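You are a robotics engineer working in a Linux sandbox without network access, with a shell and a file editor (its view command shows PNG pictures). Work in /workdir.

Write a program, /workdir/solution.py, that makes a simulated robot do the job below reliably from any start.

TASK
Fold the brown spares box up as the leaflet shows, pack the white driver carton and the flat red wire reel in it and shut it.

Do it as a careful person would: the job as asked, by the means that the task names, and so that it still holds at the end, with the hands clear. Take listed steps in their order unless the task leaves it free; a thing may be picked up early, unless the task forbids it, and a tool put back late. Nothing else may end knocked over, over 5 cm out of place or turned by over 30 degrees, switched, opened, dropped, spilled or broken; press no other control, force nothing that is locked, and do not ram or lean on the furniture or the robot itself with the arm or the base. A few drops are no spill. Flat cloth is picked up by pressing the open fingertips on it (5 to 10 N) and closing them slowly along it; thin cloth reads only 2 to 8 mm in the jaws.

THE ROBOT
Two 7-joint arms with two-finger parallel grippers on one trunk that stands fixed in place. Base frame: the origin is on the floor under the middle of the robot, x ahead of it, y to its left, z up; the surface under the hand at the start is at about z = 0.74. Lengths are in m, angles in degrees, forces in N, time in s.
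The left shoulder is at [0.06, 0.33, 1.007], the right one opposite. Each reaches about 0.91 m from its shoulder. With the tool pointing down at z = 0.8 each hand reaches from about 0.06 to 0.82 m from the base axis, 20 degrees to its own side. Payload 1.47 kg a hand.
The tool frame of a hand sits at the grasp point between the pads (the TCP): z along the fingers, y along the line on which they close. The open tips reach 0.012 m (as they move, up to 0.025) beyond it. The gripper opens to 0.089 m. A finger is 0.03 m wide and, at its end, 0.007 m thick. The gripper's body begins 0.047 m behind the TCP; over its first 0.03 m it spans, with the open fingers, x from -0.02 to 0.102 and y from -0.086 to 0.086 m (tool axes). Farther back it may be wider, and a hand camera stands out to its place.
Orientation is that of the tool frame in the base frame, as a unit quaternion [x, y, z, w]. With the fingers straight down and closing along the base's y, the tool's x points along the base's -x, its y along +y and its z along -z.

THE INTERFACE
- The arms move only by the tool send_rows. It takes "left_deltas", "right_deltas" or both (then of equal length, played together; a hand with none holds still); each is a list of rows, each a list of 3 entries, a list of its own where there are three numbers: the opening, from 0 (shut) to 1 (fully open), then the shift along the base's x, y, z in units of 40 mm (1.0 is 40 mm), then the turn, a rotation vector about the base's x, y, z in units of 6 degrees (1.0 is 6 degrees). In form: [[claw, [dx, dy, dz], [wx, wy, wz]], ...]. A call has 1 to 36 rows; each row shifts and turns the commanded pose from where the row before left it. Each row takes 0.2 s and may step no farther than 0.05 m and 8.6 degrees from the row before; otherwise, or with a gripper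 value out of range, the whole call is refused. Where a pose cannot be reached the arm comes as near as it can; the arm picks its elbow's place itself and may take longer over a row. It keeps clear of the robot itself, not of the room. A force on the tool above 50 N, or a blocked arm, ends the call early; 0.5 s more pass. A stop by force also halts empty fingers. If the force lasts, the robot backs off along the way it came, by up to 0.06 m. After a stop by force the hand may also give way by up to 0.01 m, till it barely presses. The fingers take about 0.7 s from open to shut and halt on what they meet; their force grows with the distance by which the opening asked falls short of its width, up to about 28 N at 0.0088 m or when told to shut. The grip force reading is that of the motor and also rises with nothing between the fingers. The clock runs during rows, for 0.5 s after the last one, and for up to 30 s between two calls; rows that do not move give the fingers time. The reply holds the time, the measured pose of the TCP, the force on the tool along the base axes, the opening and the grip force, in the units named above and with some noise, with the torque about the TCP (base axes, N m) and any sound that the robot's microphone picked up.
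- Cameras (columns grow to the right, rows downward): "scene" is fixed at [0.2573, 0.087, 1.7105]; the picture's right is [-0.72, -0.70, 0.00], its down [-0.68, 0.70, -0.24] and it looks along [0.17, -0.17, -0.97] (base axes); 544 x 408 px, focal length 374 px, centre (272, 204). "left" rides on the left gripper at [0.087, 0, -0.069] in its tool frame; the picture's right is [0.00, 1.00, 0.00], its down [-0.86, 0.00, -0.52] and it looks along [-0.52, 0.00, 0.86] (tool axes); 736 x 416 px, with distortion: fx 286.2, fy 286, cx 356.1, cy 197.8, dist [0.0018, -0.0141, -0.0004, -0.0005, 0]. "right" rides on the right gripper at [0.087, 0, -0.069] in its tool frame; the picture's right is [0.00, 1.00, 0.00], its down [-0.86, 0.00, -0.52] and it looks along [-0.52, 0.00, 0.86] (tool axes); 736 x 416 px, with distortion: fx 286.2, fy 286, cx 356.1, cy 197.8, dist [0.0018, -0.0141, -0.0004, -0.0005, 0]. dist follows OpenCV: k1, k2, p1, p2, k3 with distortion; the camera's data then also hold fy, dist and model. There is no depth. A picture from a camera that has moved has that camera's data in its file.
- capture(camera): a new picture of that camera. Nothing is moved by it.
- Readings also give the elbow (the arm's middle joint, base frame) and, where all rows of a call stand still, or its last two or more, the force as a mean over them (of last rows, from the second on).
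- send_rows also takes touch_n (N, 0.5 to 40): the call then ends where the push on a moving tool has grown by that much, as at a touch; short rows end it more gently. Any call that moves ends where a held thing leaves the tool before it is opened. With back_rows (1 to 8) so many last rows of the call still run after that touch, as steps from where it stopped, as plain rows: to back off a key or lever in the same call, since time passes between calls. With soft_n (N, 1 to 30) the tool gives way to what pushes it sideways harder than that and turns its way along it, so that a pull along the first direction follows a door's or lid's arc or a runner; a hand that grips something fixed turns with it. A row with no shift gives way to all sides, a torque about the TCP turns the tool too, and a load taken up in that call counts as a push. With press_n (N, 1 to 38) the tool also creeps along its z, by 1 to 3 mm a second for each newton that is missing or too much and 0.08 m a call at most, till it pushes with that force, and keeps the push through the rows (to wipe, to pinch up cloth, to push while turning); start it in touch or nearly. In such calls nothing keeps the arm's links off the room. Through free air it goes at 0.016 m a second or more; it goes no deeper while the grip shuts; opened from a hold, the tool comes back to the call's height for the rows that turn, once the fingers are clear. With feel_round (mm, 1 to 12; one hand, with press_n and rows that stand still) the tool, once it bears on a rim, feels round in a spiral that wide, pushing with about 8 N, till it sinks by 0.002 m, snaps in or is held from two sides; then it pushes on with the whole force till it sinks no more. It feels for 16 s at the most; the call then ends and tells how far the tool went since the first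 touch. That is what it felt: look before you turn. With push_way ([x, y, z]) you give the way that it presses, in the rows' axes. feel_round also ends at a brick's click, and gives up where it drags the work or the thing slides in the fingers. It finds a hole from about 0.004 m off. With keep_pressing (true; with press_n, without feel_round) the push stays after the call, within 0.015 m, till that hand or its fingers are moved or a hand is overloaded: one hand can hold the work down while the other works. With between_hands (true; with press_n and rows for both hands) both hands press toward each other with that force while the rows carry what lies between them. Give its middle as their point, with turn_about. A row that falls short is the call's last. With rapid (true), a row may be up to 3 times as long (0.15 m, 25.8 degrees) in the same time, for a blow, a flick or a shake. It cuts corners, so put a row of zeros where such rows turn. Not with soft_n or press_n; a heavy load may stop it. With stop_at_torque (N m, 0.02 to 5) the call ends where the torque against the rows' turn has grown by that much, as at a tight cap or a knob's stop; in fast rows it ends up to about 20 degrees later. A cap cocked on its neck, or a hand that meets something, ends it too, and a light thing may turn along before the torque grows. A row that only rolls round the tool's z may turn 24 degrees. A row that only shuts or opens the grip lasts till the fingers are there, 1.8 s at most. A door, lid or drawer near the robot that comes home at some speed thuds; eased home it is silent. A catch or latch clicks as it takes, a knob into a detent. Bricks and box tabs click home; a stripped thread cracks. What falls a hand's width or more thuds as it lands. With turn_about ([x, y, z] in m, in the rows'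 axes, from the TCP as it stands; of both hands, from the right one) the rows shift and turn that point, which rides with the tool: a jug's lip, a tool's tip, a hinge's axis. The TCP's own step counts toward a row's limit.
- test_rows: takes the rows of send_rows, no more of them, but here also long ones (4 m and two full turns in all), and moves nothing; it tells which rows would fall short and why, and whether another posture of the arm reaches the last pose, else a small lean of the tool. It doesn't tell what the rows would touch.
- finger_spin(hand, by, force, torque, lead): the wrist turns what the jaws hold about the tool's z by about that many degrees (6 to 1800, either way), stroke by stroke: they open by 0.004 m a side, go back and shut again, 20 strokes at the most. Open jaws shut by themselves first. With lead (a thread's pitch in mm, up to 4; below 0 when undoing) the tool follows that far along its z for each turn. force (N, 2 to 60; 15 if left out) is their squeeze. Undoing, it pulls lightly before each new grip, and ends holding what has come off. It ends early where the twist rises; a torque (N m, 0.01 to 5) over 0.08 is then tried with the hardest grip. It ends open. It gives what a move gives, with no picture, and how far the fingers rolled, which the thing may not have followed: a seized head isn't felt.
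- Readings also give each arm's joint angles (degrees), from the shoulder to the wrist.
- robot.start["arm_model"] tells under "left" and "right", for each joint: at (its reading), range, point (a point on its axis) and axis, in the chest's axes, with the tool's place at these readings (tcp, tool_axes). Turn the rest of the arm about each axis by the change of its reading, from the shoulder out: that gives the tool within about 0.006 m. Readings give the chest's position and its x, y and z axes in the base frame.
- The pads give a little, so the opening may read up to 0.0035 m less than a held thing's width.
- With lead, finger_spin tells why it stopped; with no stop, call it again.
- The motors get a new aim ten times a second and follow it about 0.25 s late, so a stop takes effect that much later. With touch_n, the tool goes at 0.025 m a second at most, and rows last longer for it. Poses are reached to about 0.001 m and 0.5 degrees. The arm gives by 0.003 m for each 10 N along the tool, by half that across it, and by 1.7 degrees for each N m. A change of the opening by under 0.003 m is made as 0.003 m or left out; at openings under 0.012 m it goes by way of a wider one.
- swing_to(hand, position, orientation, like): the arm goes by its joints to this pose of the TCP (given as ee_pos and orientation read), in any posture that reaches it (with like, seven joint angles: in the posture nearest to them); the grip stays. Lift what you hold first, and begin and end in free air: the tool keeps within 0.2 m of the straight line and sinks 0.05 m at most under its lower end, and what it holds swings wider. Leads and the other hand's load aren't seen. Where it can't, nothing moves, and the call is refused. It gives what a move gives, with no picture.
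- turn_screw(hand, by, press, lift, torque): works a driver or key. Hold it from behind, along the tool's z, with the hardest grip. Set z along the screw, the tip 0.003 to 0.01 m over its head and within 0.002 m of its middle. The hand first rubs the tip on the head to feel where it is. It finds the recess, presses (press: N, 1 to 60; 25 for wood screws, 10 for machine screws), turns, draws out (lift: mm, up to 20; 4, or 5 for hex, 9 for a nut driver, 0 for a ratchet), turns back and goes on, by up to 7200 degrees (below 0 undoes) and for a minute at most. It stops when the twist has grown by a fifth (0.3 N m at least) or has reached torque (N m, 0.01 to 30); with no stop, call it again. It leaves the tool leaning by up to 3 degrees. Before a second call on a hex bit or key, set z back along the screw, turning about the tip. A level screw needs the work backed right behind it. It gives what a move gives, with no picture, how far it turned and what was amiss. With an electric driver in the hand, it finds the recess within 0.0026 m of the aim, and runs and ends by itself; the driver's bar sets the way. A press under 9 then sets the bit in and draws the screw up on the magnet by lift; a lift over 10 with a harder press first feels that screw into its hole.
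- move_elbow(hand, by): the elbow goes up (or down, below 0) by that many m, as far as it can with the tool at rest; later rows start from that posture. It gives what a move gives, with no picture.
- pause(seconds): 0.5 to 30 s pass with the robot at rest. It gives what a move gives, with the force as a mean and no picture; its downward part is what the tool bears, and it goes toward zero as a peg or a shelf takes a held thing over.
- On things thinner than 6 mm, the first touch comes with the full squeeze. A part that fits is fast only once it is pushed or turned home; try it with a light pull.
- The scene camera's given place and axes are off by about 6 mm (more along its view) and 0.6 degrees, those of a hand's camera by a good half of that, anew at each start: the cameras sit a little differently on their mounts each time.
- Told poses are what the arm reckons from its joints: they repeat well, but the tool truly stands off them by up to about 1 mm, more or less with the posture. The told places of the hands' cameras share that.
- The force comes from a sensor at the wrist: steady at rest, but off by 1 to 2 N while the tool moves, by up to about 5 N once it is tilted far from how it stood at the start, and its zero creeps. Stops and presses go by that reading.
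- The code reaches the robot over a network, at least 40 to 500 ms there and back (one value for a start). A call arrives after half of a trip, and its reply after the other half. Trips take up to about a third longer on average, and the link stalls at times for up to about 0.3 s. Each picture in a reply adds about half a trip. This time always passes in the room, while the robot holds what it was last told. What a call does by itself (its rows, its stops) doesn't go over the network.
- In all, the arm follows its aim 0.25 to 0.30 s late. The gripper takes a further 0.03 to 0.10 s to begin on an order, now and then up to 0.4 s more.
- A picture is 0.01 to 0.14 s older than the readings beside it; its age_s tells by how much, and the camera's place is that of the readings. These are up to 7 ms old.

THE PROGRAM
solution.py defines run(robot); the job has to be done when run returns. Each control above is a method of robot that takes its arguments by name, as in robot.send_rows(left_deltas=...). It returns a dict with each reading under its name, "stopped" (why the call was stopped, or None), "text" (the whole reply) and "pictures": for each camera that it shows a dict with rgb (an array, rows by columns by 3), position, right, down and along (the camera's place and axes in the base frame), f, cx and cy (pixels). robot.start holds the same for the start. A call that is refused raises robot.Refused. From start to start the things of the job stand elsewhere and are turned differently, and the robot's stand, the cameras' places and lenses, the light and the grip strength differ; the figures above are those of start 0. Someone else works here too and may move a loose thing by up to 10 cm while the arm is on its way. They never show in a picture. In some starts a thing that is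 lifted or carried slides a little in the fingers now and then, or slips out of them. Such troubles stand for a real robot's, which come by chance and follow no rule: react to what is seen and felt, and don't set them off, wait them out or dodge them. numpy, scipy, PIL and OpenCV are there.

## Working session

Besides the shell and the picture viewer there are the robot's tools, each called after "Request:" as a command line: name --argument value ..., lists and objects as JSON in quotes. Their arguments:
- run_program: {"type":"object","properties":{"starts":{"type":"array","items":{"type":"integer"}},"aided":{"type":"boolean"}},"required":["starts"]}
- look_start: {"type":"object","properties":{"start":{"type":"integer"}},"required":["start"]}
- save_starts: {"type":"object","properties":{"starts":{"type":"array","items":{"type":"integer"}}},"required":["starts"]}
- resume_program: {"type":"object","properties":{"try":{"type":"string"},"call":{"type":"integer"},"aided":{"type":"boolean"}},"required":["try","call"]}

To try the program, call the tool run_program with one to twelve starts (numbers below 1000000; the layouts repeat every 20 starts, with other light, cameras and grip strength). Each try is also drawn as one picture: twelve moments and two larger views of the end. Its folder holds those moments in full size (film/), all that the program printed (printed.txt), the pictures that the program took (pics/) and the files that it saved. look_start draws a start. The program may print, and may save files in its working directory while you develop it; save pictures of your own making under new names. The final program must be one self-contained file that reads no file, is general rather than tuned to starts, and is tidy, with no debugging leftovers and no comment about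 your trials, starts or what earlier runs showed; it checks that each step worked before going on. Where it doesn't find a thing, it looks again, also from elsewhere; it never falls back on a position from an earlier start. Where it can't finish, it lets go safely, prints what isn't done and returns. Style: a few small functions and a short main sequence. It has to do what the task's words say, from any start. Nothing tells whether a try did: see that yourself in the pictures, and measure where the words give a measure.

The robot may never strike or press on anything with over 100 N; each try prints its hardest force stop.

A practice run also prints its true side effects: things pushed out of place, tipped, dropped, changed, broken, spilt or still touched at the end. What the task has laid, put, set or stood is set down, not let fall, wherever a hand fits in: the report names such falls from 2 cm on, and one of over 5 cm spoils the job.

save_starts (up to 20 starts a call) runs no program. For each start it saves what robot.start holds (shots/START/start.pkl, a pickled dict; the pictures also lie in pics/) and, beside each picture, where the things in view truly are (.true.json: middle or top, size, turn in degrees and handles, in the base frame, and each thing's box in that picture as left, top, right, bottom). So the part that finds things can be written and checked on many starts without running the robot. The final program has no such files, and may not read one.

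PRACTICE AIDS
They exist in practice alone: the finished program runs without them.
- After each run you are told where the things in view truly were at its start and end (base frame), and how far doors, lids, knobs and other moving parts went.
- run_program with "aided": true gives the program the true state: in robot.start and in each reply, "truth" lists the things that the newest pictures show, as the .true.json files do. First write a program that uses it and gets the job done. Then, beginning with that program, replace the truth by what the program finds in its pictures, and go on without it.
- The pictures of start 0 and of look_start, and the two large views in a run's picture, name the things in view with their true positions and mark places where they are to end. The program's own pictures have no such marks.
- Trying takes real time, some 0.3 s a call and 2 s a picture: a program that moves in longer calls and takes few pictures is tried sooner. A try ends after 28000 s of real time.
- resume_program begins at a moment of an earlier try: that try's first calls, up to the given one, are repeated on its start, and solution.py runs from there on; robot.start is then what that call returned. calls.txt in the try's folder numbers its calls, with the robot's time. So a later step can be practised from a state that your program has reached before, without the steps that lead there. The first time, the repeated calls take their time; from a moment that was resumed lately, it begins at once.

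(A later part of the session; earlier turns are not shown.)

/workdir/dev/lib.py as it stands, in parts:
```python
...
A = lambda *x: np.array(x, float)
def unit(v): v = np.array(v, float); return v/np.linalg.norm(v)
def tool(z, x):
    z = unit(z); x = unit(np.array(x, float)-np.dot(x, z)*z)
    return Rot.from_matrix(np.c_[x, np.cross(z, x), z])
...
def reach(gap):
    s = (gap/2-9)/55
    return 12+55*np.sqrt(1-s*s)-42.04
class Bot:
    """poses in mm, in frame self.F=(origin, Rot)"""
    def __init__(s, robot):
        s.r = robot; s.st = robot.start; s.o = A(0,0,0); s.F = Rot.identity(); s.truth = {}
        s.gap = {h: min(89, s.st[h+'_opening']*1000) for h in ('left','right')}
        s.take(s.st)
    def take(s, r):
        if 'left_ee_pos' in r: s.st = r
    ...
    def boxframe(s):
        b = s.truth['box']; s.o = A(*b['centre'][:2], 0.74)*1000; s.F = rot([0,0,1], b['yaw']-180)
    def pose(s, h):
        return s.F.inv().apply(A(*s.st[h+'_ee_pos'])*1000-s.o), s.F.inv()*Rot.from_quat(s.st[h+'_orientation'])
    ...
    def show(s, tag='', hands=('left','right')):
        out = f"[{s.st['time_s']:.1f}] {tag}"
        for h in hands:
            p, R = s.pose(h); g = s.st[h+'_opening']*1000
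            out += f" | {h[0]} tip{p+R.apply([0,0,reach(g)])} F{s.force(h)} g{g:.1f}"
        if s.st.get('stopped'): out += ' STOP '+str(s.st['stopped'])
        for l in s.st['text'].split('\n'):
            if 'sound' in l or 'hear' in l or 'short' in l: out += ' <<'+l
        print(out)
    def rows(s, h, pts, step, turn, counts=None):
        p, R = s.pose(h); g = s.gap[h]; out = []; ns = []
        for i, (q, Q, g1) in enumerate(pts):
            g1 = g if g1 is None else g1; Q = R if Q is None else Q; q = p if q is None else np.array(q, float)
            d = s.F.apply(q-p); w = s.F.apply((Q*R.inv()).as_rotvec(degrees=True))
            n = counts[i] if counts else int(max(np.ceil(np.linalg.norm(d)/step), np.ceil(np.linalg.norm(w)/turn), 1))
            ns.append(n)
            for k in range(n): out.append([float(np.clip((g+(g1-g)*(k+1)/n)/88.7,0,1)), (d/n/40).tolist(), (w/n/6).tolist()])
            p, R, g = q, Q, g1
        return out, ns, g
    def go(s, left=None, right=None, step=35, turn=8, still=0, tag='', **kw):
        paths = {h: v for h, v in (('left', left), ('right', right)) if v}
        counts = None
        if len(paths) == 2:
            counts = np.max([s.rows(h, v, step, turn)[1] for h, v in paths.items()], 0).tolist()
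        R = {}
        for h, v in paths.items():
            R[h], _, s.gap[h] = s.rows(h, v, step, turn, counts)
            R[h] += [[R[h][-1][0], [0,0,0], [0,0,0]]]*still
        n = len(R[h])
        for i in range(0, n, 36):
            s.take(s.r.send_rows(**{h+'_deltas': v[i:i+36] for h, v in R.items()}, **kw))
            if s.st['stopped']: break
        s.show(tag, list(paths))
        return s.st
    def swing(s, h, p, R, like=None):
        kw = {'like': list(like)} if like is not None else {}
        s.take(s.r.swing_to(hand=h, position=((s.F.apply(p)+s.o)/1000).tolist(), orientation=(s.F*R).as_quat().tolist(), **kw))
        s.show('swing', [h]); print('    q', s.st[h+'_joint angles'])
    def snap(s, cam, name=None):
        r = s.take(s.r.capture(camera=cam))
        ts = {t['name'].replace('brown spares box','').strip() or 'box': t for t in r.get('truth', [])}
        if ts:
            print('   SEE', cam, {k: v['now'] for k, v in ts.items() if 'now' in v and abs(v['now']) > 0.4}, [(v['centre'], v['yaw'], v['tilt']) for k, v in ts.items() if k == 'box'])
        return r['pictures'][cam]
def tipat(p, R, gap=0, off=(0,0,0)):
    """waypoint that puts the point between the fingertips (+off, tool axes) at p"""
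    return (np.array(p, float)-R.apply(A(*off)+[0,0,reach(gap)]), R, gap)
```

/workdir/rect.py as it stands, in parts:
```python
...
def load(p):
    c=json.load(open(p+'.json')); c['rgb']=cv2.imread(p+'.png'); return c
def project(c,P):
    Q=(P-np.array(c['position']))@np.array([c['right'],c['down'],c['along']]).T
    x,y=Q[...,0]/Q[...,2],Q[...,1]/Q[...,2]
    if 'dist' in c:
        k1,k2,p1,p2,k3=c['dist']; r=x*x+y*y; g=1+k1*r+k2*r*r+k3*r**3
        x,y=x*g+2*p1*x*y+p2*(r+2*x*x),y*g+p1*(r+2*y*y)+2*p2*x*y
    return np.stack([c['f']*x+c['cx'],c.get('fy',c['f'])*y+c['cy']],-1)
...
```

Request:
run_program --starts '[0]' --aided true

```text
start 0: the program ran to its end; ended at 58 s after 31 calls; force stops 0; side effects: none; picture: runs/003_start0/film.png
truly, at the start (base frame, m): brown spares box middle [0.463, -0.128, 0.741], turned 169.0 degrees; white driver carton middle [0.403, 0.142, 0.748], turned -105.0 degrees; brown spares box inside top [0.462, -0.13, 0.743], turned 169.0 degrees; flat red wire reel middle [0.507, 0.115, 0.748], turned -106.0 degrees; blue workshop t-shirt middle [0.628, 0.308, 0.784], its own corners (two of the hem, then the upper outer ends) [[0.722, 0.316, 0.744], [0.618, 0.289, 0.742], [0.708, 0.437, 0.752], [0.697, 0.248, 0.741]], the middle of its top edge [0.517, 0.34, 0.744], 12% lying open; brown spares box inner wall middle [0.495, 0.034, 0.741], turned to -0.0 degrees (shut 90.0, open 0.0); brown spares box wall top middle [0.489, 0.005, 0.741], turned to -0.0 degrees (shut 90.0, open 0.0); brown spares box back wall middle [0.443, -0.23, 0.741], turned to -0.0 degrees (shut 90.0, open 0.0); brown spares box right back ear middle [0.326, -0.206, 0.741], turned to 0.0 degrees (shut 90.0, open 0.0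); brown spares box lid middle [0.423, -0.327, 0.741], turned to 0.0 degrees (shut 90.0, open 0.0); brown spares box front wall middle [0.483, -0.026, 0.741], turned to -0.0 degrees (shut 90.0, open 0.0); brown spares box right lid wing middle [0.317, -0.31, 0.741], turned to 0.0 degrees (shut 90.0, open 0.0); brown spares box right front ear middle [0.366, -0.004, 0.741], turned to -0.0 degrees (shut 90.0, open 0.0); brown spares box right side middle [0.346, -0.105, 0.741], turned to -0.0 degrees (shut 90.0, open 0.0); brown spares box left back ear middle [0.56, -0.252, 0.741], turned to 0.0 degrees (shut 90.0, open 0.0); brown spares box left lid wing middle [0.529, -0.352, 0.741], turned to 0.0 degrees (shut 90.0, open 0.0)
truly, at the end (base frame, m): brown spares box middle [0.463, -0.128, 0.741], turned 169.0 degrees; white driver carton middle [0.403, 0.142, 0.748], turned -105.0 degrees; brown spares box inside top [0.463, -0.13, 0.743], turned 169.0 degrees; flat red wire reel middle [0.507, 0.115, 0.748], turned -106.0 degrees; brown spares box right side middle [0.346, -0.105, 0.742], turned to 0.0 degrees (shut 90.0, open 0.0); brown spares box right back ear middle [0.326, -0.205, 0.742], turned to 0.0 degrees (shut 90.0, open 0.0); brown spares box back wall middle [0.443, -0.23, 0.742], turned to 0.0 degrees (shut 90.0, open 0.0); brown spares box right front ear middle [0.366, -0.004, 0.742], turned to 0.0 degrees (shut 90.0, open 0.0); brown spares box front wall middle [0.483, -0.026, 0.742], turned to 0.0 degrees (shut 90.0, open 0.0); brown spares box wall top middle [0.489, 0.005, 0.742], turned to -0.0 degrees (shut 90.0, open 0.0); brown spares box left side middle [0.58, -0.151, 0.742], turned to 0.0 degrees (shut 90.0, open 0.0); brown spares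 box inner wall middle [0.495, 0.035, 0.742], turned to -0.0 degrees (shut 90.0, open 0.0); brown spares box left back ear middle [0.56, -0.252, 0.742], turned to 0.0 degrees (shut 90.0, open 0.0); brown spares box right lid wing middle [0.317, -0.31, 0.742], turned to 0.0 degrees (shut 90.0, open 0.0); brown spares box lid middle [0.423, -0.327, 0.742], turned to -0.0 degrees (shut 90.0, open 0.0); brown spares box left front ear middle [0.6, -0.05, 0.742], turned to -0.0 degrees (shut 90.0, open 0.0)
truly, parts that move: brown spares box inner wall turns from 90 (shut) to 0 (open) degrees: -0 at the start, -0 to -0 on the way, -0 at the end; brown spares box wall top turns from 90 (shut) to 0 (open) degrees: -0 at the start, -0 to -0 on the way, -0 at the end; brown spares box back wall turns from 90 (shut) to 0 (open) degrees: -0 at the start, -0 to -0 on the way, 0 at the end; brown spares box right back ear turns from 90 (shut) to 0 (open) degrees: 0 at the start, 0 to 0 on the way, 0 at the end; brown spares box lid turns from 90 (shut) to 0 (open) degrees: 0 at the start, 0 to 0 on the way, -0 at the end; brown spares box front wall turns from 90 (shut) to 0 (open) degrees: -0 at the start, -0 to -0 on the way, 0 at the end; brown spares box right lid wing turns from 90 (shut) to 0 (open) degrees: 0 at the start, 0 to 0 on the way, 0 at the end; brown spares box right front ear turns from 90 (shut) to 0 (open) degrees: -0 at the start, -0 to -0 on the way, 0 at the end
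 F[-0.2  0.1  0.3] g0.0 STOP stopped in row 6 (right hand): the force on the tool changed by as much as was asked; the commanded pose now lies on the row's line, as far along as the tool got
time_s: 43.9
left_ee_pos: [0.4001, 0.2505, 0.9994]
left_orientation: [0.616, 0.615, -0.348, 0.35]
left_ft_force: [-0.5, 0.4, 0.4]
left_ft_torque: [0.01, -0.02, 0.07]
left_opening: 0.0887
left_gripper_force: 0.1
left_joint angles: [0.8, -15.6, -19.9, 140.5, 50.4, 82.9, 52.3]
left_elbow: [0.029, 0.348, 1.3021]
right_ee_pos: [0.4002, -0.1203, 0.7677]
right_orientation: [-0.707, 0.707, -0.002, 0.001]
right_ft_force: [-0.2, 0.1, 0.3]
right_ft_torque: [-0.02, -0.04, 0.0]
right_opening: 0.0
right_gripper_force: 22.2
right_joint angles: [57.4, 10.9, -24.4, 143.7, 9.6, 26.5, 114.7]
right_elbow: [0.1329, -0.2561, 1.286]
right joints allow a turn about the tool's z of: [100.0, -300.0]
chest position: [0.0, -0.0001, 1.0072]
chest axes: [[1.0, 0.0, 0.0], [0.0, 1.0, 0.0], [0.0, 0.0, 1.0]]
stopped in row 6 (right hand): the force on the tool changed by as much as was asked; the commanded pose now lies on the row's line, as far along as the tool got
[45.6]  | r tip[ 400.3 -120.2  743.4] F[-0.6 -0.1  2.5] g0.0
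[47.3]  | r tip[ 400.4 -120.2  743.3] F[-1.6 -0.9  5.6] g0.0
[49.0]  | r tip[ 400.4 -120.1  743.3] F[-2.5 -1.6  8.2] g0.0
[50.6]  | r tip[ 400.4 -120.1  743.2] F[-3.5 -2.2 10.8] g0.0
[52.3]  | r tip[ 400.5 -120.1  743.2] F[-3.4 -2.2 10.8] g0.0
[54.0]  | r tip[ 400.5 -120.1  743.2] F[-3.4 -2.1 10.7] g0.0
[55.6]  | r tip[ 400.6 -120.   743.2] F[-3.3 -2.  10.7] g0.0
time_s: 55.6
left_ee_pos: [0.3999, 0.2505, 0.9994]
left_orientation: [0.616, 0.615, -0.348, 0.35]
left_ft_force: [-0.5, 0.2, 0.3]
left_mean force: [-0.46, 0.32, 0.33]
left_ft_torque: [0.02, -0.02, 0.08]
left_opening: 0.0887
left_gripper_force: 0.0
left_joint angles: [0.8, -15.6, -19.9, 140.5, 50.4, 82.9, 52.3]
left_elbow: [0.029, 0.348, 1.3021]
right_ee_pos: [0.4005, -0.12, 0.7674]
right_orientation: [-0.707, 0.707, -0.001, 0.001]
right_ft_force: [-3.2, -2.0, 10.9]
right_mean force: [-3.27, -2.03, 10.69]
right_ft_torque: [-0.08, 0.07, 0.01]
right_opening: 0.0
right_gripper_force: 22.1
right_joint angles: [57.3, 11.0, -24.3, 143.6, 9.8, 26.5, 114.5]
right_elbow: [0.134, -0.255, 1.2849]
right joints allow a turn about the tool's z of: [100.0, -340.0]
chest position: [-0.0002, -0.0001, 1.0072]
chest axes: [[1.0, 0.0, 0.0002], [0.0, 1.0, 0.0], [-0.0002, 0.0, 1.0]]
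[57.3]  | r tip[ 400.6 -120.6  768.8] F[-0.6 -0.1 -0.1] g0.0
```

```bash
cd /workdir; head -48 runs/003_start0/printed.txt | grep -v '^\(left\|right\|chest\)_'; ls runs/003_start0/pics/*left.png; python3 -c "
import cv2,numpy as np,glob
ims=[cv2.rotate(cv2.imread(f),cv2.ROTATE_180) for f in sorted(glob.glob('runs/003_start0/pics/*left.png'))[1:]]
cv2.imwrite('tmp/a.png',np.vstack([np.hstack(ims[r*2:r*2+2]) for r in range(4)]))
"
```

```text
[2.3]  | r tip[ 400.2 -119.8  887.6] F[ 0.   0.6 -0.5] g88.7
[7.1] swing | l tip[399.8  49.1 954.4] F[-0.2  0.5  0.2] g88.7
    q [17.0, -12.6, -0.7, 146.1, 75.9, 57.9, 55.0]
time_s: 7.1
chest position: [0.0, -0.0001, 1.0072]
chest axes: [[1.0, 0.0, 0.0], [0.0, 1.0, 0.0], [0.0, 0.0, 1.0]]
   SEE left {} [([0.463, -0.128, 0.741], 169.0, 0)]
[10.3]  | r tip[ 400.2 -119.9  875.6] F[-0.3 -0.2 -0. ] g0.0
   SEE left {} [([0.463, -0.128, 0.741], 169.0, 0)]
[14.5]  | r tip[ 399.8 -120.3  875.7] F[-0.3  0.  -0.1] g0.0
[18.3]  | r tip[ 399.9 -120.5  876. ] F[-0.3  0.  -0.2] g0.0
   SEE left {} [([0.463, -0.128, 0.741], 169.0, 0)]
[20.4]  | r tip[399.9 -59.8 874.9] F[-0.2  0.3 -0. ] g0.0
   SEE left {} [([0.463, -0.128, 0.741], 169.0, 0)]
[22.7]  | r tip[ 399.8 -120.1  876.1] F[-0.4 -0.5  0. ] g0.0
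[26.3]  | r tip[ 400.7 -120.2  876.1] F[-0.1 -0.1  0. ] g0.0
   SEE left {} [([0.463, -0.128, 0.741], 169.0, 0)]
[29.5]  | r tip[ 400.7 -120.2  888.2] F[-0.1 -0.2  0. ] g88.7
   SEE left {} [([0.463, -0.128, 0.741], 169.0, 0)]
[31.9]  | r tip[399.6 -49.4 887.9] F[-0.   0.3 -0.3] g88.7
   SEE left {} [([0.463, -0.128, 0.741], 169.0, 0)]
[35.2]  | r tip[399.7 -49.5 875.9] F[-0.1  0.  -0.2] g0.0
   SEE left {} [([0.463, -0.128, 0.741], 169.0, 0)]
time_s: 35.2
runs/003_start0/pics/000_left.png
runs/003_start0/pics/004_left.png
runs/003_start0/pics/006_left.png
runs/003_start0/pics/010_left.png
runs/003_start0/pics/013_left.png
runs/003_start0/pics/017_left.png
runs/003_start0/pics/019_left.png
runs/003_start0/pics/022_left.png
runs/003_start0/pics/024_left.png
```

View /workdir/tmp/a.png

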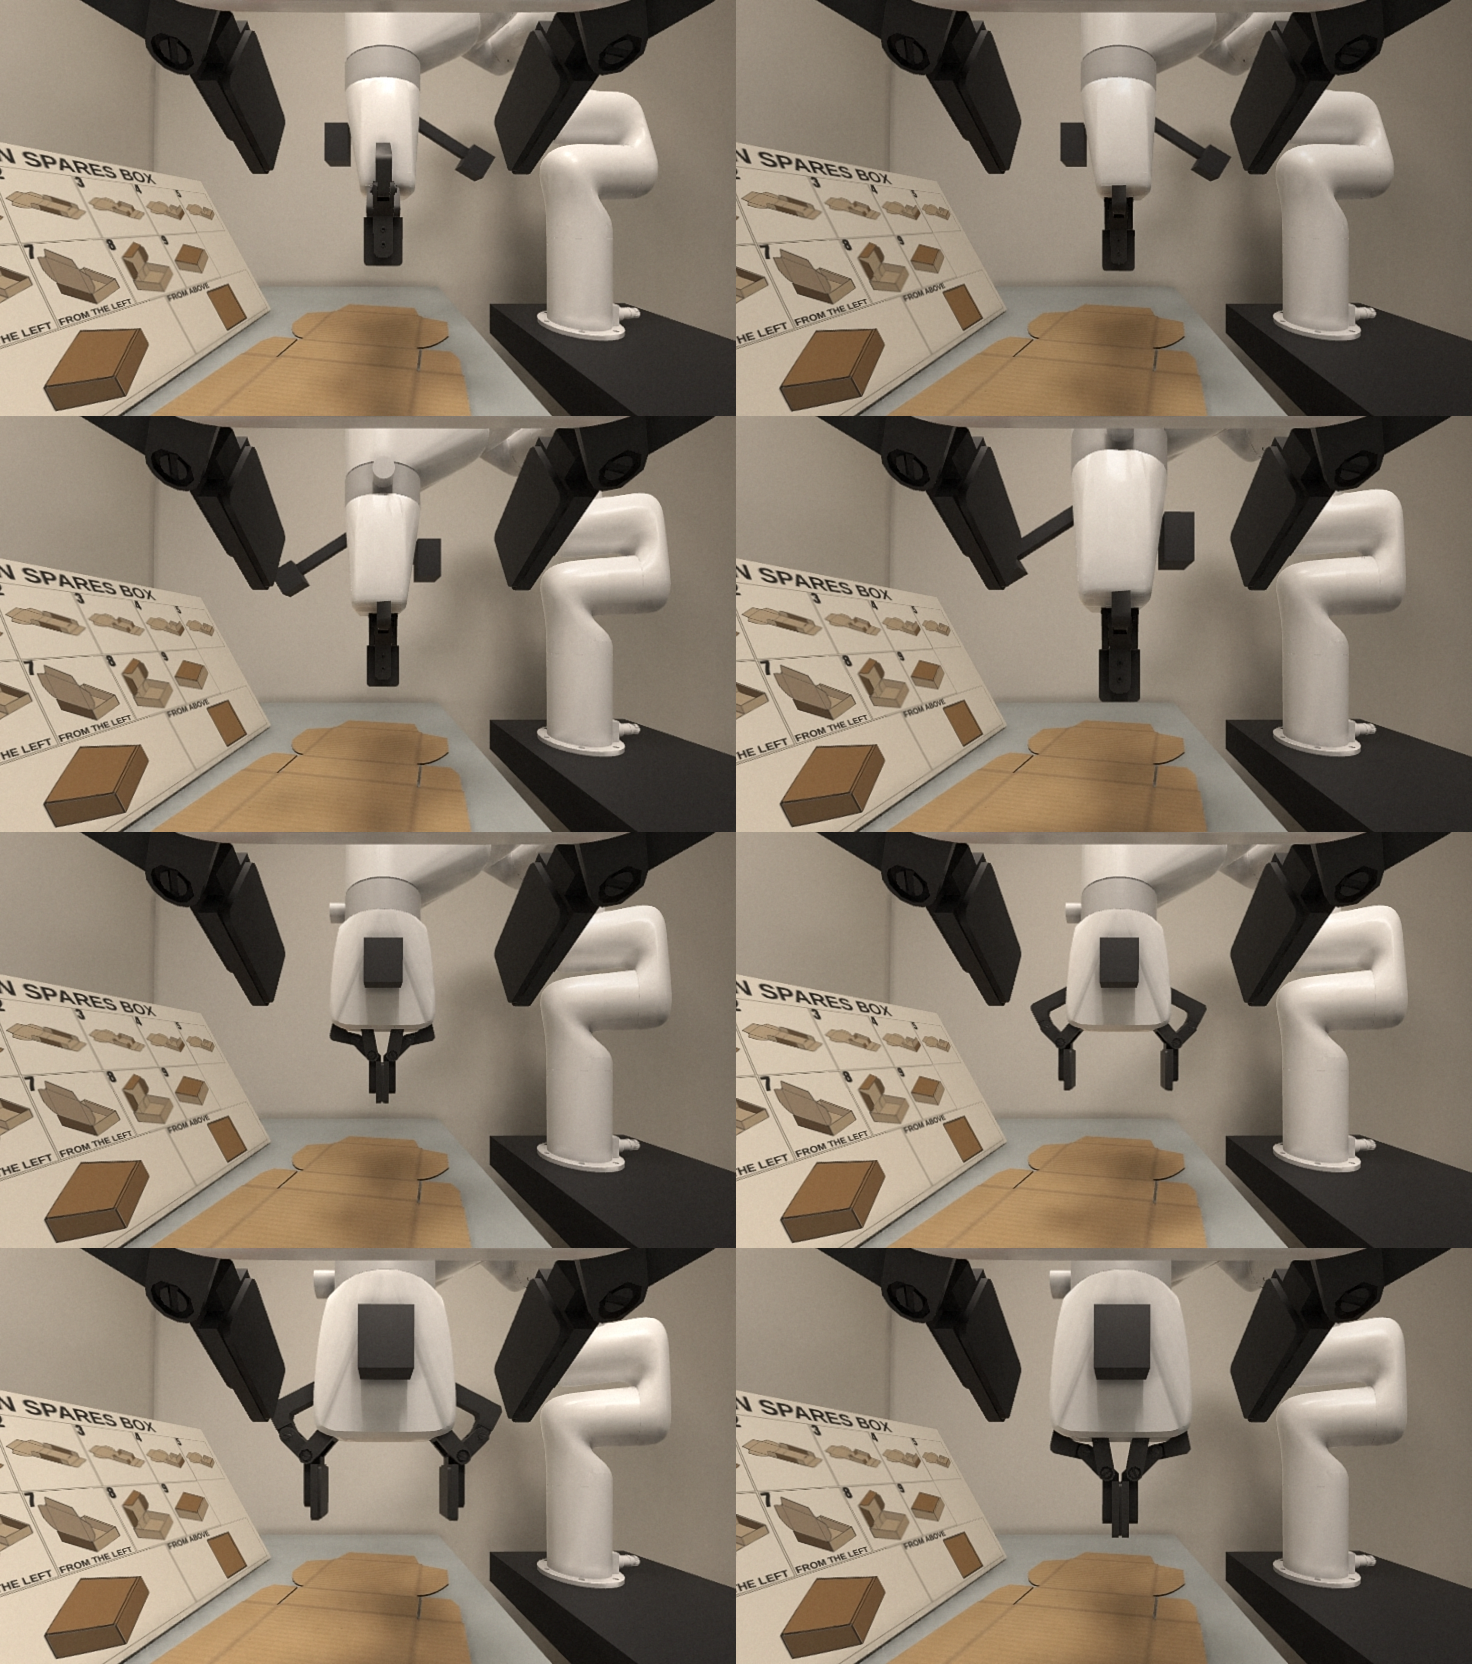

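```bash
cd /workdir; cat > tmp/g.py <<'EOF'
import sys; sys.path.insert(0,'/workdir')
from rect import *
out=[]
for i,y0,x0,half in ((22,-0.050,0.3996,100),(24,-0.0495,0.3997,70),(6,-0.12,0.4002,110)):
    c=load(f'runs/003_start0/pics/{i:03d}_left'); s=3.0
    zz=np.arange(190,-35,-1/s); xx=np.arange(half if i!=6 else 70,-half,-1/s)
    X,Z=np.meshgrid(xx,zz)
    P=np.stack([x0+X/1000,0*X+y0,0.9+Z/1000],-1)
    m=project(c,P).astype(np.float32)-0.5
    im=cv2.remap(c['rgb'],m[...,0],m[...,1],cv2.INTER_CUBIC)
    im=(255*(im/255.)**0.6).astype(np.uint8)
    for x in range(-100,101,10):
        if x>xx[0] or x<xx[-1]: continue
        if x%20==0: cv2.putText(im,str(x),(int((xx[0]-x)*s)-10,im.shape[0]-3),0,0.4,(0,0,255),1)
        for z in range(-30,190,10): cv2.circle(im,(int((xx[0]-x)*s),int((190-z)*s)),1,(0,0,255),-1)
    for z in range(-20,190,20): cv2.putText(im,str(z),(0,int((190-z)*s)+4),0,0.4,(0,0,255),1)
    out.append(im)
cv2.imwrite('tmp/a.png',np.hstack(out))
EOF
python3 tmp/g.py
```

```text
(no output)
```

View /workdir/tmp/a.png

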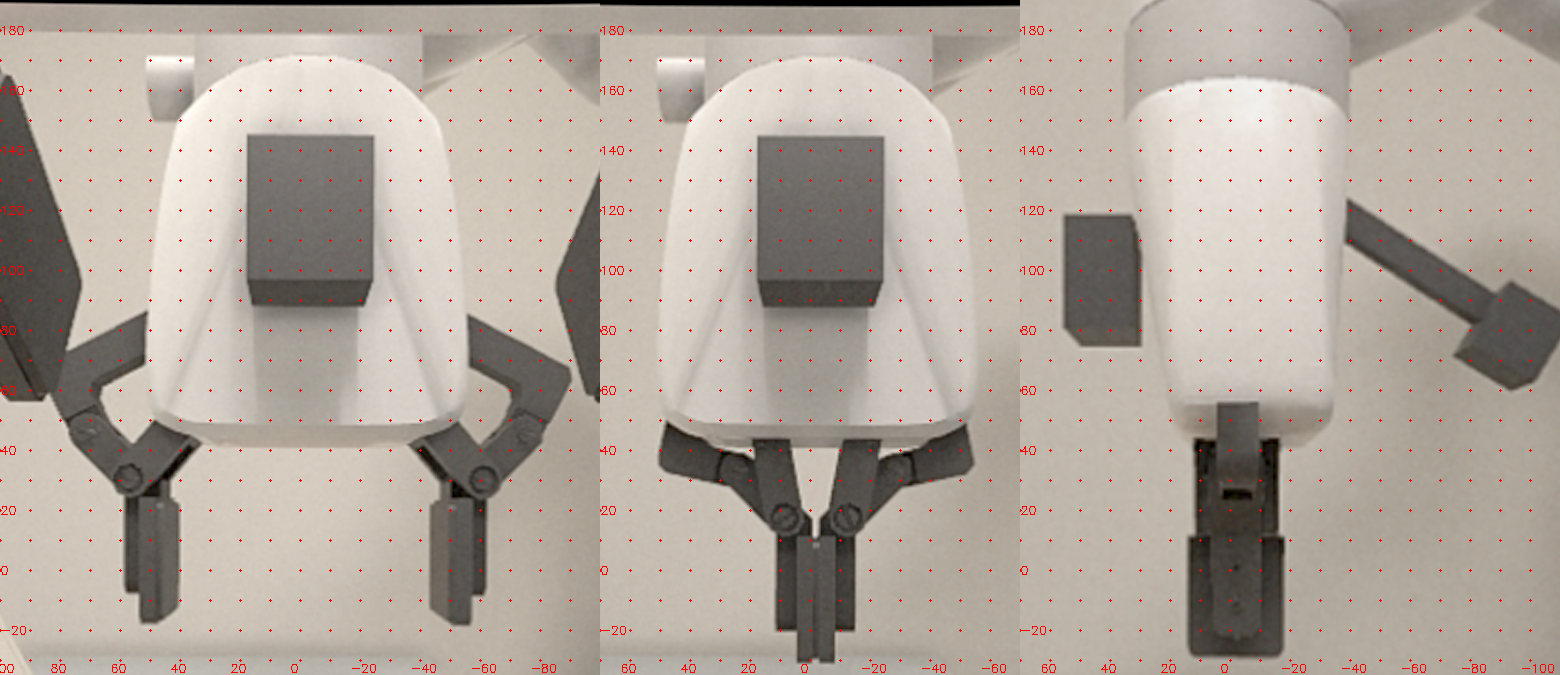

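```bash
cd /workdir; python3 - <<'EOF'
s=open('dev/lib.py').read()
s=s.replace("""        s.take(s.st)
    def take""","""        s.take(s.st); s.cmd = {}
        for h in ('left','right'): s.sync(h)
    def sync(s, h):
        p = A(*s.st[h+'_ee_pos'])*1000; R = Rot.from_quat(s.st[h+'_orientation'])
        f = R.inv().apply(s.st.get(h+'_mean force', s.st[h+'_ft_force']))
        if np.linalg.norm(f) > 2: p = p-R.apply(f*[0.15,0.15,0.33])
        s.cmd[h] = (p, R)
    def aim(s, h):
        return s.F.inv().apply(s.cmd[h][0]-s.o), s.F.inv()*s.cmd[h][1]
    def take""")
s=s.replace("p, R = s.pose(h); g = s.gap[h]; out","p, R = s.aim(h); g = s.gap[h]; out")
s=s.replace("""            if s.st['stopped']: break
""","""            for h, v in R.items():
                p, Q = s.cmd[h]
                for r in v[i:i+36]: p = p+A(*r[1])*40; Q = Rot.from_rotvec(A(*r[2])*6, degrees=True)*Q
                s.cmd[h] = (p, Q)
                if s.st['stopped'] or 'press_n' in kw or 'soft_n' in kw or 'short' in s.st['text']: s.sync(h)
            if s.st['stopped']: break
""")
s=s.replace("        s.show('swing'","        s.sync(h); s.show('swing'")
s=s.replace("out += ' STOP '+str(s.st['stopped'])","out += ' STOP '+str(s.st['stopped'])[:90]")
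s+='''
def Z(u, v, deg):
    """tool z when the hand leans by deg towards (u, v)"""
    d = unit([u, v, 0]); t = np.radians(deg)
    return -d*np.sin(t)-A(0,0,1)*np.cos(t)
def fin(): print('.'*1500)
'''
open('dev/lib.py','w').write(s)
EOF
cat > dev/e2.py <<'EOF'
def run(robot):
    b = Bot(robot); b.boxframe()
    RL = tool(Z(0.3,1,30), [0,1,0])
    RR = tool(Z(-1,0,0), [0,-1,0])
    b.swing('right', *tipat([-165,-30,120], RR)[:2])
    b.swing('left', *tipat([10,30,120], RL)[:2])
    b.go(left=[tipat([10,30,12], RL)], right=[tipat([-160,-30,8], RR)], still=3)
    b.go(left=[tipat([10,30,-3], RL)], step=2, touch_n=3)
    b.go(left=[(b.aim('left')[0]-[0,0,5], None, None)], step=2, still=2)
    b.go(right=[tipat([-160,-30,-3], RR)], step=2, touch_n=2)
    z0 = b.pose('right')[0][2]-reach(0)
    b.go(right=[tipat([-160,-30,z0+0.7], RR)], still=2)
    b.go(right=[tipat([-148,-30,z0+0.7], RR)], step=1, touch_n=2, tag='edge')
    u0 = b.pose('right')[0][0]
    b.go(right=[tipat([u0+0.7,-30,z0+0.7], RR)], still=3, tag='push')
    b.snap('scene')
    u0 += 0.7
    for th in (5,10,20,30):
        t = np.radians(th)
        b.go(right=[tipat([u0+55*(1-np.cos(t)),-30,z0+0.7+55*np.sin(t)], RR)], step=2, still=2, tag=f'lift {th}')
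        b.show()
        b.snap('left')
EOF
./mk e2
```

```text
(no output)
```

Request:
run_program --starts '[0]' --aided true

```text
start 0: the program ran to its end; ended at 36 s after 18 calls; force stops 0; side effects: spares box is still touched; picture: runs/004_start0/film.png
truly, at the start (base frame, m): brown spares box middle [0.463, -0.128, 0.741], turned 169.0 degrees; white driver carton middle [0.403, 0.142, 0.748], turned -105.0 degrees; brown spares box inside top [0.462, -0.13, 0.743], turned 169.0 degrees; flat red wire reel middle [0.507, 0.115, 0.748], turned -106.0 degrees; blue workshop t-shirt middle [0.628, 0.308, 0.784], its own corners (two of the hem, then the upper outer ends) [[0.722, 0.316, 0.744], [0.618, 0.289, 0.742], [0.708, 0.437, 0.752], [0.697, 0.248, 0.741]], the middle of its top edge [0.517, 0.34, 0.744], 12% lying open; brown spares box inner wall middle [0.495, 0.034, 0.741], turned to -0.0 degrees (shut 90.0, open 0.0); brown spares box wall top middle [0.489, 0.005, 0.741], turned to -0.0 degrees (shut 90.0, open 0.0); brown spares box back wall middle [0.443, -0.23, 0.741], turned to -0.0 degrees (shut 90.0, open 0.0); brown spares box right back ear middle [0.326, -0.206, 0.741], turned to 0.0 degrees (shut 90.0, open 0.0); brown spares box lid middle [0.423, -0.327, 0.741], turned to 0.0 degrees (shut 90.0, open 0.0); brown spares box front wall middle [0.483, -0.026, 0.741], turned to -0.0 degrees (shut 90.0, open 0.0); brown spares box right lid wing middle [0.317, -0.31, 0.741], turned to 0.0 degrees (shut 90.0, open 0.0); brown spares box right front ear middle [0.366, -0.004, 0.741], turned to -0.0 degrees (shut 90.0, open 0.0); brown spares box right side middle [0.346, -0.105, 0.741], turned to -0.0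 degrees (shut 90.0, open 0.0); brown spares box left back ear middle [0.56, -0.252, 0.741], turned to 0.0 degrees (shut 90.0, open 0.0); brown spares box left lid wing middle [0.529, -0.352, 0.741], turned to 0.0 degrees (shut 90.0, open 0.0)
truly, at the end (base frame, m): brown spares box middle [0.464, -0.128, 0.741], turned 169.0 degrees; brown spares box inside top [0.463, -0.13, 0.743], turned 169.0 degrees; brown spares box right side middle [0.347, -0.105, 0.741], turned to -0.0 degrees (shut 90.0, open 0.0); brown spares box front wall middle [0.484, -0.026, 0.742], turned to 0.0 degrees (shut 90.0, open 0.0); brown spares box right back ear middle [0.327, -0.206, 0.742], turned to 0.0 degrees (shut 90.0, open 0.0); brown spares box wall top middle [0.49, 0.004, 0.742], turned to -0.0 degrees (shut 90.0, open 0.0); brown spares box left side middle [0.581, -0.152, 0.742], turned to 0.0 degrees (shut 90.0, open 0.0); brown spares box left front ear middle [0.6, -0.051, 0.742], turned to 0.0 degrees (shut 90.0, open 0.0); brown spares box inner wall middle [0.496, 0.034, 0.742], turned to -0.0 degrees (shut 90.0, open 0.0); brown spares box right front ear middle [0.367, -0.005, 0.742], turned to 0.0 degrees (shut 90.0, open 0.0); brown spares box back wall middle [0.444, -0.231, 0.741], turned to -0.0 degrees (shut 90.0, open 0.0); brown spares box left back ear middle [0.561, -0.252, 0.742], turned to 0.0 degrees (shut 90.0, open 0.0); brown spares box right lid wing middle [0.318, -0.31, 0.741], turned to 0.0 degrees (shut 90.0, open 0.0); brown spares box lid middle [0.424, -0.328, 0.741], turned to 0.0 degrees (shut 90.0, open 0.0); brown spares box left lid wing middle [0.53, -0.352, 0.742], turned to 0.0 degrees (shut 90.0, open 0.0); box leaflet middle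 [0.733, -0.211, 0.873], turned -94.0 degrees
truly, parts that move: brown spares box inner wall turns from 90 (shut) to 0 (open) degrees: -0 at the start, -0 to -0 on the way, -0 at the end; brown spares box wall top turns from 90 (shut) to 0 (open) degrees: -0 at the start, -0 to -0 on the way, -0 at the end; brown spares box back wall turns from 90 (shut) to 0 (open) degrees: -0 at the start, -0 to -0 on the way, -0 at the end; brown spares box right back ear turns from 90 (shut) to 0 (open) degrees: 0 at the start, 0 to 0 on the way, 0 at the end; brown spares box lid turns from 90 (shut) to 0 (open) degrees: 0 at the start, 0 to 0 on the way, 0 at the end; brown spares box front wall turns from 90 (shut) to 0 (open) degrees: -0 at the start, -0 to -0 on the way, 0 at the end; brown spares box right lid wing turns from 90 (shut) to 0 (open) degrees: 0 at the start, 0 to 0 on the way, 0 at the end; brown spares box right front ear turns from 90 (shut) to 0 (open) degrees: -0 at the start, -0 to -0 on the way, 0 at the end
[5.7] swing | r tip[-164.8  -30.1  131.7] F[ 0.1 -0.3 -0.2] g88.7
    q [-18.1, -44.4, 57.1, 152.7, 41.4, 62.4, 108.6]
[11.2] swing | l tip[ 12.2  36.2 130. ] F[-0.3  0.1 -0.2] g88.7
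    q [55.5, 29.3, -24.6, 98.1, 48.7, 61.7, 88.6]
[13.5]  | l tip[ 9.6 29.7 12.2] F[ 0.   0.3 -0.2] g0.0 | r tip[-160.3  -29.7    8.3] F[ 0.2  0.2 -0.4] g0.0
[15.1]  | l tip[10.  30.  10.3] F[-0.5  0.6  1.2] g0.0 STOP stopped in row 4 (left hand): the force on the tool changed by as much as was asked; the c
[16.9]  | l tip[10.7 29.5  9.5] F[-2.1  1.8  8.1] g0.0
[19.1]  | r tip[-160.9  -29.4    0.4] F[-0.3 -0.1  0.3] g0.0 STOP stopped in row 6 (right hand): the force on the tool changed by as much as was asked; the 
[20.5]  | r tip[-159.7  -29.9    0.7] F[-0.3 -0.  -0.1] g0.0
[23.4] edge | r tip[-152.   -30.3    1.1] F[-1.3 -0.7  2.1] g0.0 STOP stopped in row 10 (right hand): the force on the tool changed by as much as was asked; the
[25.0] push | r tip[-152.1  -30.3    2. ] F[-0.9 -0.5  2.3] g0.0
   SEE scene {} [([0.464, -0.128, 0.741], 169.0, 0)]
[27.6] lift 5 | r tip[-151.7  -30.5    6.6] F[-0.3 -0.  -0.2] g0.0
[27.6]  | l tip[10.7 29.5 10.3] F[-0.3  0.4  0.7] g0.0 | r tip[-151.7  -30.5    6.6] F[-0.3 -0.  -0.2] g0.0
   SEE left {} [([0.464, -0.128, 0.741], 169.0, 0)]
[30.0] lift 10 | r tip[-150.6  -30.3   11.4] F[-0.4 -0.1  0.1] g0.0
[30.0]  | l tip[10.7 29.5 10.3] F[-0.3  0.3  0.8] g0.0 | r tip[-150.6  -30.3   11.4] F[-0.4 -0.1  0.1] g0.0
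   SEE left {} [([0.464, -0.128, 0.741], 169.0, 0)]
[32.8] lift 20 | r tip[-148.2  -30.2   20.7] F[-0.2 -0.  -0.4] g0.0
[32.8]  | l tip[10.7 29.5 10.2] F[-0.3  0.3  0.8] g0.0 | r tip[-148.2  -30.2   20.7] F[-0.2 -0.  -0.4] g0.0
   SEE left {} [([0.464, -0.128, 0.741], 169.0, 0)]
[35.8] lift 30 | r tip[-143.9  -30.4   29. ] F[-0.2 -0.  -0.3] g0.0
[35.8]  | l tip[10.7 29.5 10.3] F[-0.4  0.3  0.8] g0.0 | r tip[-143.9  -30.4   29. ] F[-0.2 -0.  -0.3] g0.0
   SEE left {} [([0.464, -0.128, 0.741], 169.0, 0)]
```

```bash
cd /workdir; python3 - <<'EOF'
s=open('dev/lib.py').read()
s=s.replace("""        n = len(R[h])
""","""        n = len(R[h])
        for o in s.hold:
            if o not in R and not ('press_n' in kw or 'soft_n' in kw): R[o] = [[min(1, s.gap[o]/88.7), [0,0,0], [0,0,0]]]*n
""")
s=s.replace("s.cmd = {}","s.cmd = {}; s.hold = set()")
s=s.replace("if s.st['stopped'] or 'press_n' in kw or 'soft_n' in kw or 'short' in s.st['text']: s.sync(h)","if h in paths and (s.st['stopped'] or 'press_n' in kw or 'soft_n' in kw or 'short' in s.st['text']): s.sync(h)")
s=s.replace("s.show(tag, list(paths))","s.show(tag, sorted(R))")
open('dev/lib.py','w').write(s)
EOF
cat > dev/e2.py <<'EOF'
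def lift(b, RR, gap, off, ths=(5,10,20,30)):
    T = lambda u, z: tipat([u,-30,z], RR, gap, off)
    tip = lambda: b.pose('right')[0]+RR.apply(A(*off)+[0,0,reach(gap)])
    b.go(right=[T(-153,40)], still=3)
    b.go(right=[T(-153,8)], still=1)
    b.go(right=[T(-153,-3)], step=2, touch_n=2)
    z0 = tip()[2]+0.2; print('z0', z0)
    b.go(right=[T(-153,z0)], still=2)
    b.go(right=[T(-140,z0)], step=1, touch_n=2, tag='edge')
    u0 = tip()[0]+0.7; print('u0', u0)
    b.go(right=[T(u0,z0)], still=3, tag='push')
    for th in ths:
        t = np.radians(th)
        b.go(right=[T(u0+55*(1-np.cos(t)),z0+55*np.sin(t))], step=2, still=2, tag=f'lift {th}')
    b.snap('right')
    b.go(right=[T(-160,30)], step=4, still=2)
    b.snap('right')
def run(robot):
    b = Bot(robot); b.boxframe()
    RL = tool(Z(0.3,1,30), [0,1,0])
    RR = tool(Z(1,0,5), [0,-1,0])
    b.swing('right', *tipat([-165,-30,120], RR)[:2])
    b.swing('left', *tipat([30,50,120], RL)[:2])
    b.go(left=[tipat([30,50,14], RL)], still=3)
    b.go(left=[tipat([30,50,-3], RL)], step=2, touch_n=3)
    b.go(left=[(b.aim('left')[0]-[0,0,8], None, None)], step=2, still=2)
    b.hold.add('left')
    RR = tool(Z(-1,0,5), [0,-1,0])
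    print(RR.as_matrix())
    lift(b, RR, 88, (0,44,0))
    RR = tool(Z(-1,0,0), [-1,0,0])
    b.go(right=[tipat([-175,-30,50], RR)], still=3)
    lift(b, RR, 0, (-15,0,0))
EOF
./mk e2
```

```text
(no output)
```

Request:
run_program --starts '[0]' --aided true

```text
start 0: the program ran to its end; ended at 72 s after 32 calls; force stops 0; side effects: spares box is still touched; picture: runs/005_start0/film.png
truly, at the start (base frame, m): brown spares box middle [0.463, -0.128, 0.741], turned 169.0 degrees; white driver carton middle [0.403, 0.142, 0.748], turned -105.0 degrees; brown spares box inside top [0.462, -0.13, 0.743], turned 169.0 degrees; flat red wire reel middle [0.507, 0.115, 0.748], turned -106.0 degrees; blue workshop t-shirt middle [0.628, 0.308, 0.784], its own corners (two of the hem, then the upper outer ends) [[0.722, 0.316, 0.744], [0.618, 0.289, 0.742], [0.708, 0.437, 0.752], [0.697, 0.248, 0.741]], the middle of its top edge [0.517, 0.34, 0.744], 12% lying open; brown spares box inner wall middle [0.495, 0.034, 0.741], turned to -0.0 degrees (shut 90.0, open 0.0); brown spares box wall top middle [0.489, 0.005, 0.741], turned to -0.0 degrees (shut 90.0, open 0.0); brown spares box back wall middle [0.443, -0.23, 0.741], turned to -0.0 degrees (shut 90.0, open 0.0); brown spares box right back ear middle [0.326, -0.206, 0.741], turned to 0.0 degrees (shut 90.0, open 0.0); brown spares box lid middle [0.423, -0.327, 0.741], turned to 0.0 degrees (shut 90.0, open 0.0); brown spares box front wall middle [0.483, -0.026, 0.741], turned to -0.0 degrees (shut 90.0, open 0.0); brown spares box right lid wing middle [0.317, -0.31, 0.741], turned to 0.0 degrees (shut 90.0, open 0.0); brown spares box right front ear middle [0.366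, -0.004, 0.741], turned to -0.0 degrees (shut 90.0, open 0.0); brown spares box right side middle [0.346, -0.105, 0.741], turned to -0.0 degrees (shut 90.0, open 0.0); brown spares box left back ear middle [0.56, -0.252, 0.741], turned to 0.0 degrees (shut 90.0, open 0.0); brown spares box left lid wing middle [0.529, -0.352, 0.741], turned to 0.0 degrees (shut 90.0, open 0.0)
truly, at the end (base frame, m): brown spares box middle [0.466, -0.13, 0.741], turned 169.0 degrees; white driver carton middle [0.403, 0.142, 0.748], turned -105.0 degrees; brown spares box inside top [0.465, -0.131, 0.743], turned 169.0 degrees; flat red wire reel middle [0.507, 0.115, 0.748], turned -106.0 degrees; brown spares box front wall middle [0.486, -0.027, 0.742], turned to 0.0 degrees (shut 90.0, open 0.0); brown spares box wall top middle [0.492, 0.003, 0.742], turned to -0.0 degrees (shut 90.0, open 0.0); brown spares box right side middle [0.349, -0.106, 0.741], turned to 0.0 degrees (shut 90.0, open 0.0); brown spares box left front ear middle [0.602, -0.052, 0.742], turned to 0.0 degrees (shut 90.0, open 0.0); brown spares box left side middle [0.583, -0.153, 0.742], turned to 0.0 degrees (shut 90.0, open 0.0); brown spares box inner wall middle [0.498, 0.033, 0.742], turned to -0.0 degrees (shut 90.0, open 0.0); brown spares box right back ear middle [0.329, -0.207, 0.742], turned to 0.0 degrees (shut 90.0, open 0.0); brown spares box right front ear middle [0.369, -0.006, 0.742], turned to 0.0 degrees (shut 90.0, open 0.0); brown spares box back wall middle [0.445, -0.232, 0.741], turned to -0.0 degrees (shut 90.0, open 0.0); brown spares box left back ear middle [0.562, -0.253, 0.742], turned to -0.0 degrees (shut 90.0, open 0.0); brown spares box right lid wing middle [0.32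, -0.311, 0.742], turned to 0.0 degrees (shut 90.0, open 0.0); brown spares box lid middle [0.426, -0.329, 0.741], turned to -0.0 degrees (shut 90.0, open 0.0)
truly, parts that move: brown spares box inner wall turns from 90 (shut) to 0 (open) degrees: -0 at the start, -0 to -0 on the way, -0 at the end; brown spares box wall top turns from 90 (shut) to 0 (open) degrees: -0 at the start, -0 to -0 on the way, -0 at the end; brown spares box back wall turns from 90 (shut) to 0 (open) degrees: -0 at the start, -0 to -0 on the way, -0 at the end; brown spares box right back ear turns from 90 (shut) to 0 (open) degrees: 0 at the start, 0 to 0 on the way, 0 at the end; brown spares box lid turns from 90 (shut) to 0 (open) degrees: 0 at the start, 0 to 0 on the way, -0 at the end; brown spares box front wall turns from 90 (shut) to 0 (open) degrees: -0 at the start, -0 to -0 on the way, 0 at the end; brown spares box right lid wing turns from 90 (shut) to 0 (open) degrees: 0 at the start, 0 to 0 on the way, 0 at the end; brown spares box right front ear turns from 90 (shut) to 0 (open) degrees: -0 at the start, -0 to -0 on the way, 0 at the end
F[-0.4  0.1  0.8] g0.0 | r tip[-93.3 -30.   32.3] F[-0.5 -0.3 -0.1] g88.7
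   SEE right {} [([0.465, -0.129, 0.741], 169.0, 0)]
[40.6]  | l tip[31.6 49.7 10. ] F[-0.4  0.1  0.9] g0.0 | r tip[-115.7  -30.4   34.5] F[-0.2 -0.3  0. ] g88.7
   SEE right {} [([0.465, -0.129, 0.741], 169.0, 0)]
[44.4]  | l tip[31.5 49.8 10. ] F[-0.4  0.   1.2] g0.0 | r tip[-171.   -30.3   48. ] F[-0.2 -0.5  0. ] g0.0 <<right hand out of reach, approached as far as the arm can: row 12 (row 12: the arm would meet the robot's body; short by 0.003 m and 5.0 degrees)
[45.5]  | l tip[31.5 49.8 10. ] F[-0.2  0.4  0.8] g0.0 | r tip[-171.2  -30.3   47.5] F[-0.8 -0.3 -0.1] g0.0 <<right hand out of reach, approached as far as the arm can: row 1 (row 1: the arm would meet the robot's body; short by 0.008 m and 5.0 degrees)
[46.6]  | l tip[31.5 49.8 10. ] F[-0.4  0.2  0.7] g0.0 | r tip[-171.2  -30.3   47.5] F[-0.8 -0.2 -0.3] g0.0 <<right hand out of reach, approached as far as the arm can: row 1 (row 1: the arm would meet the robot's body; short by 0.02 m and 2.0 degrees)
[52.7]  | l tip[31.5 49.8 10. ] F[-0.3  0.1  0.8] g0.0 | r tip[-171.2  -30.3   47.5] F[-0.9 -0.3 -0.2] g0.0
z0 47.681360134997796
[53.8]  | l tip[31.5 49.8 10. ] F[-0.4  0.2  0.9] g0.0 | r tip[-171.2  -30.3   47.5] F[-0.6 -0.2 -0.5] g0.0 <<right hand out of reach, approached as far as the arm can: row 1 (row 1: the arm would meet the robot's body; short by 0.025 m and 0.0 degrees)
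[58.0] edge | l tip[31.5 49.7 10. ] F[-0.4  0.   0.9] g0.0 | r tip[-155.6  -30.5   47.3] F[ 0.2 -0.2 -0.4] g0.0
u0 -139.94790949572425
[59.7] push | l tip[31.5 49.7 10. ] F[-0.4  0.   0.9] g0.0 | r tip[-155.8  -30.5   47.2] F[ 0.1 -0.1 -0.4] g0.0
[61.7] lift 5 | l tip[31.5 49.7 10. ] F[-0.4 -0.   0.8] g0.0 | r tip[-155.4  -30.6   52.1] F[-0.3  0.2 -0.3] g0.0
[63.5] lift 10 | l tip[31.5 49.7 10. ] F[-0.4 -0.   0.8] g0.0 | r tip[-155.3  -30.6   56.6] F[-0.6  0.  -0.3] g0.0
[65.8] lift 20 | l tip[31.5 49.7 10. ] F[-0.4 -0.1  0.8] g0.0 | r tip[-152.2  -31.1   66.7] F[-0.4  0.  -0.3] g0.0
[68.0] lift 30 | l tip[31.6 49.7 10. ] F[-0.4  0.   0.8] g0.0 | r tip[-148.5  -31.3   75.2] F[-0.5 -0.3 -0.1] g0.0
   SEE right {} [([0.466, -0.13, 0.741], 169.0, 0)]
[70.9]  | l tip[31.5 49.7 10. ] F[-0.3 -0.1  0.9] g0.0 | r tip[-158.8  -30.8   57.7] F[-0.1 -0.1  0.1] g0.0 <<right hand out of reach, approached as far as the arm can: row 7 (row 7: the arm would meet the robot's body; short by 0.004 m and 0.0 degrees)
   SEE right {} [([0.466, -0.13, 0.741], 169.0, 0)]
```

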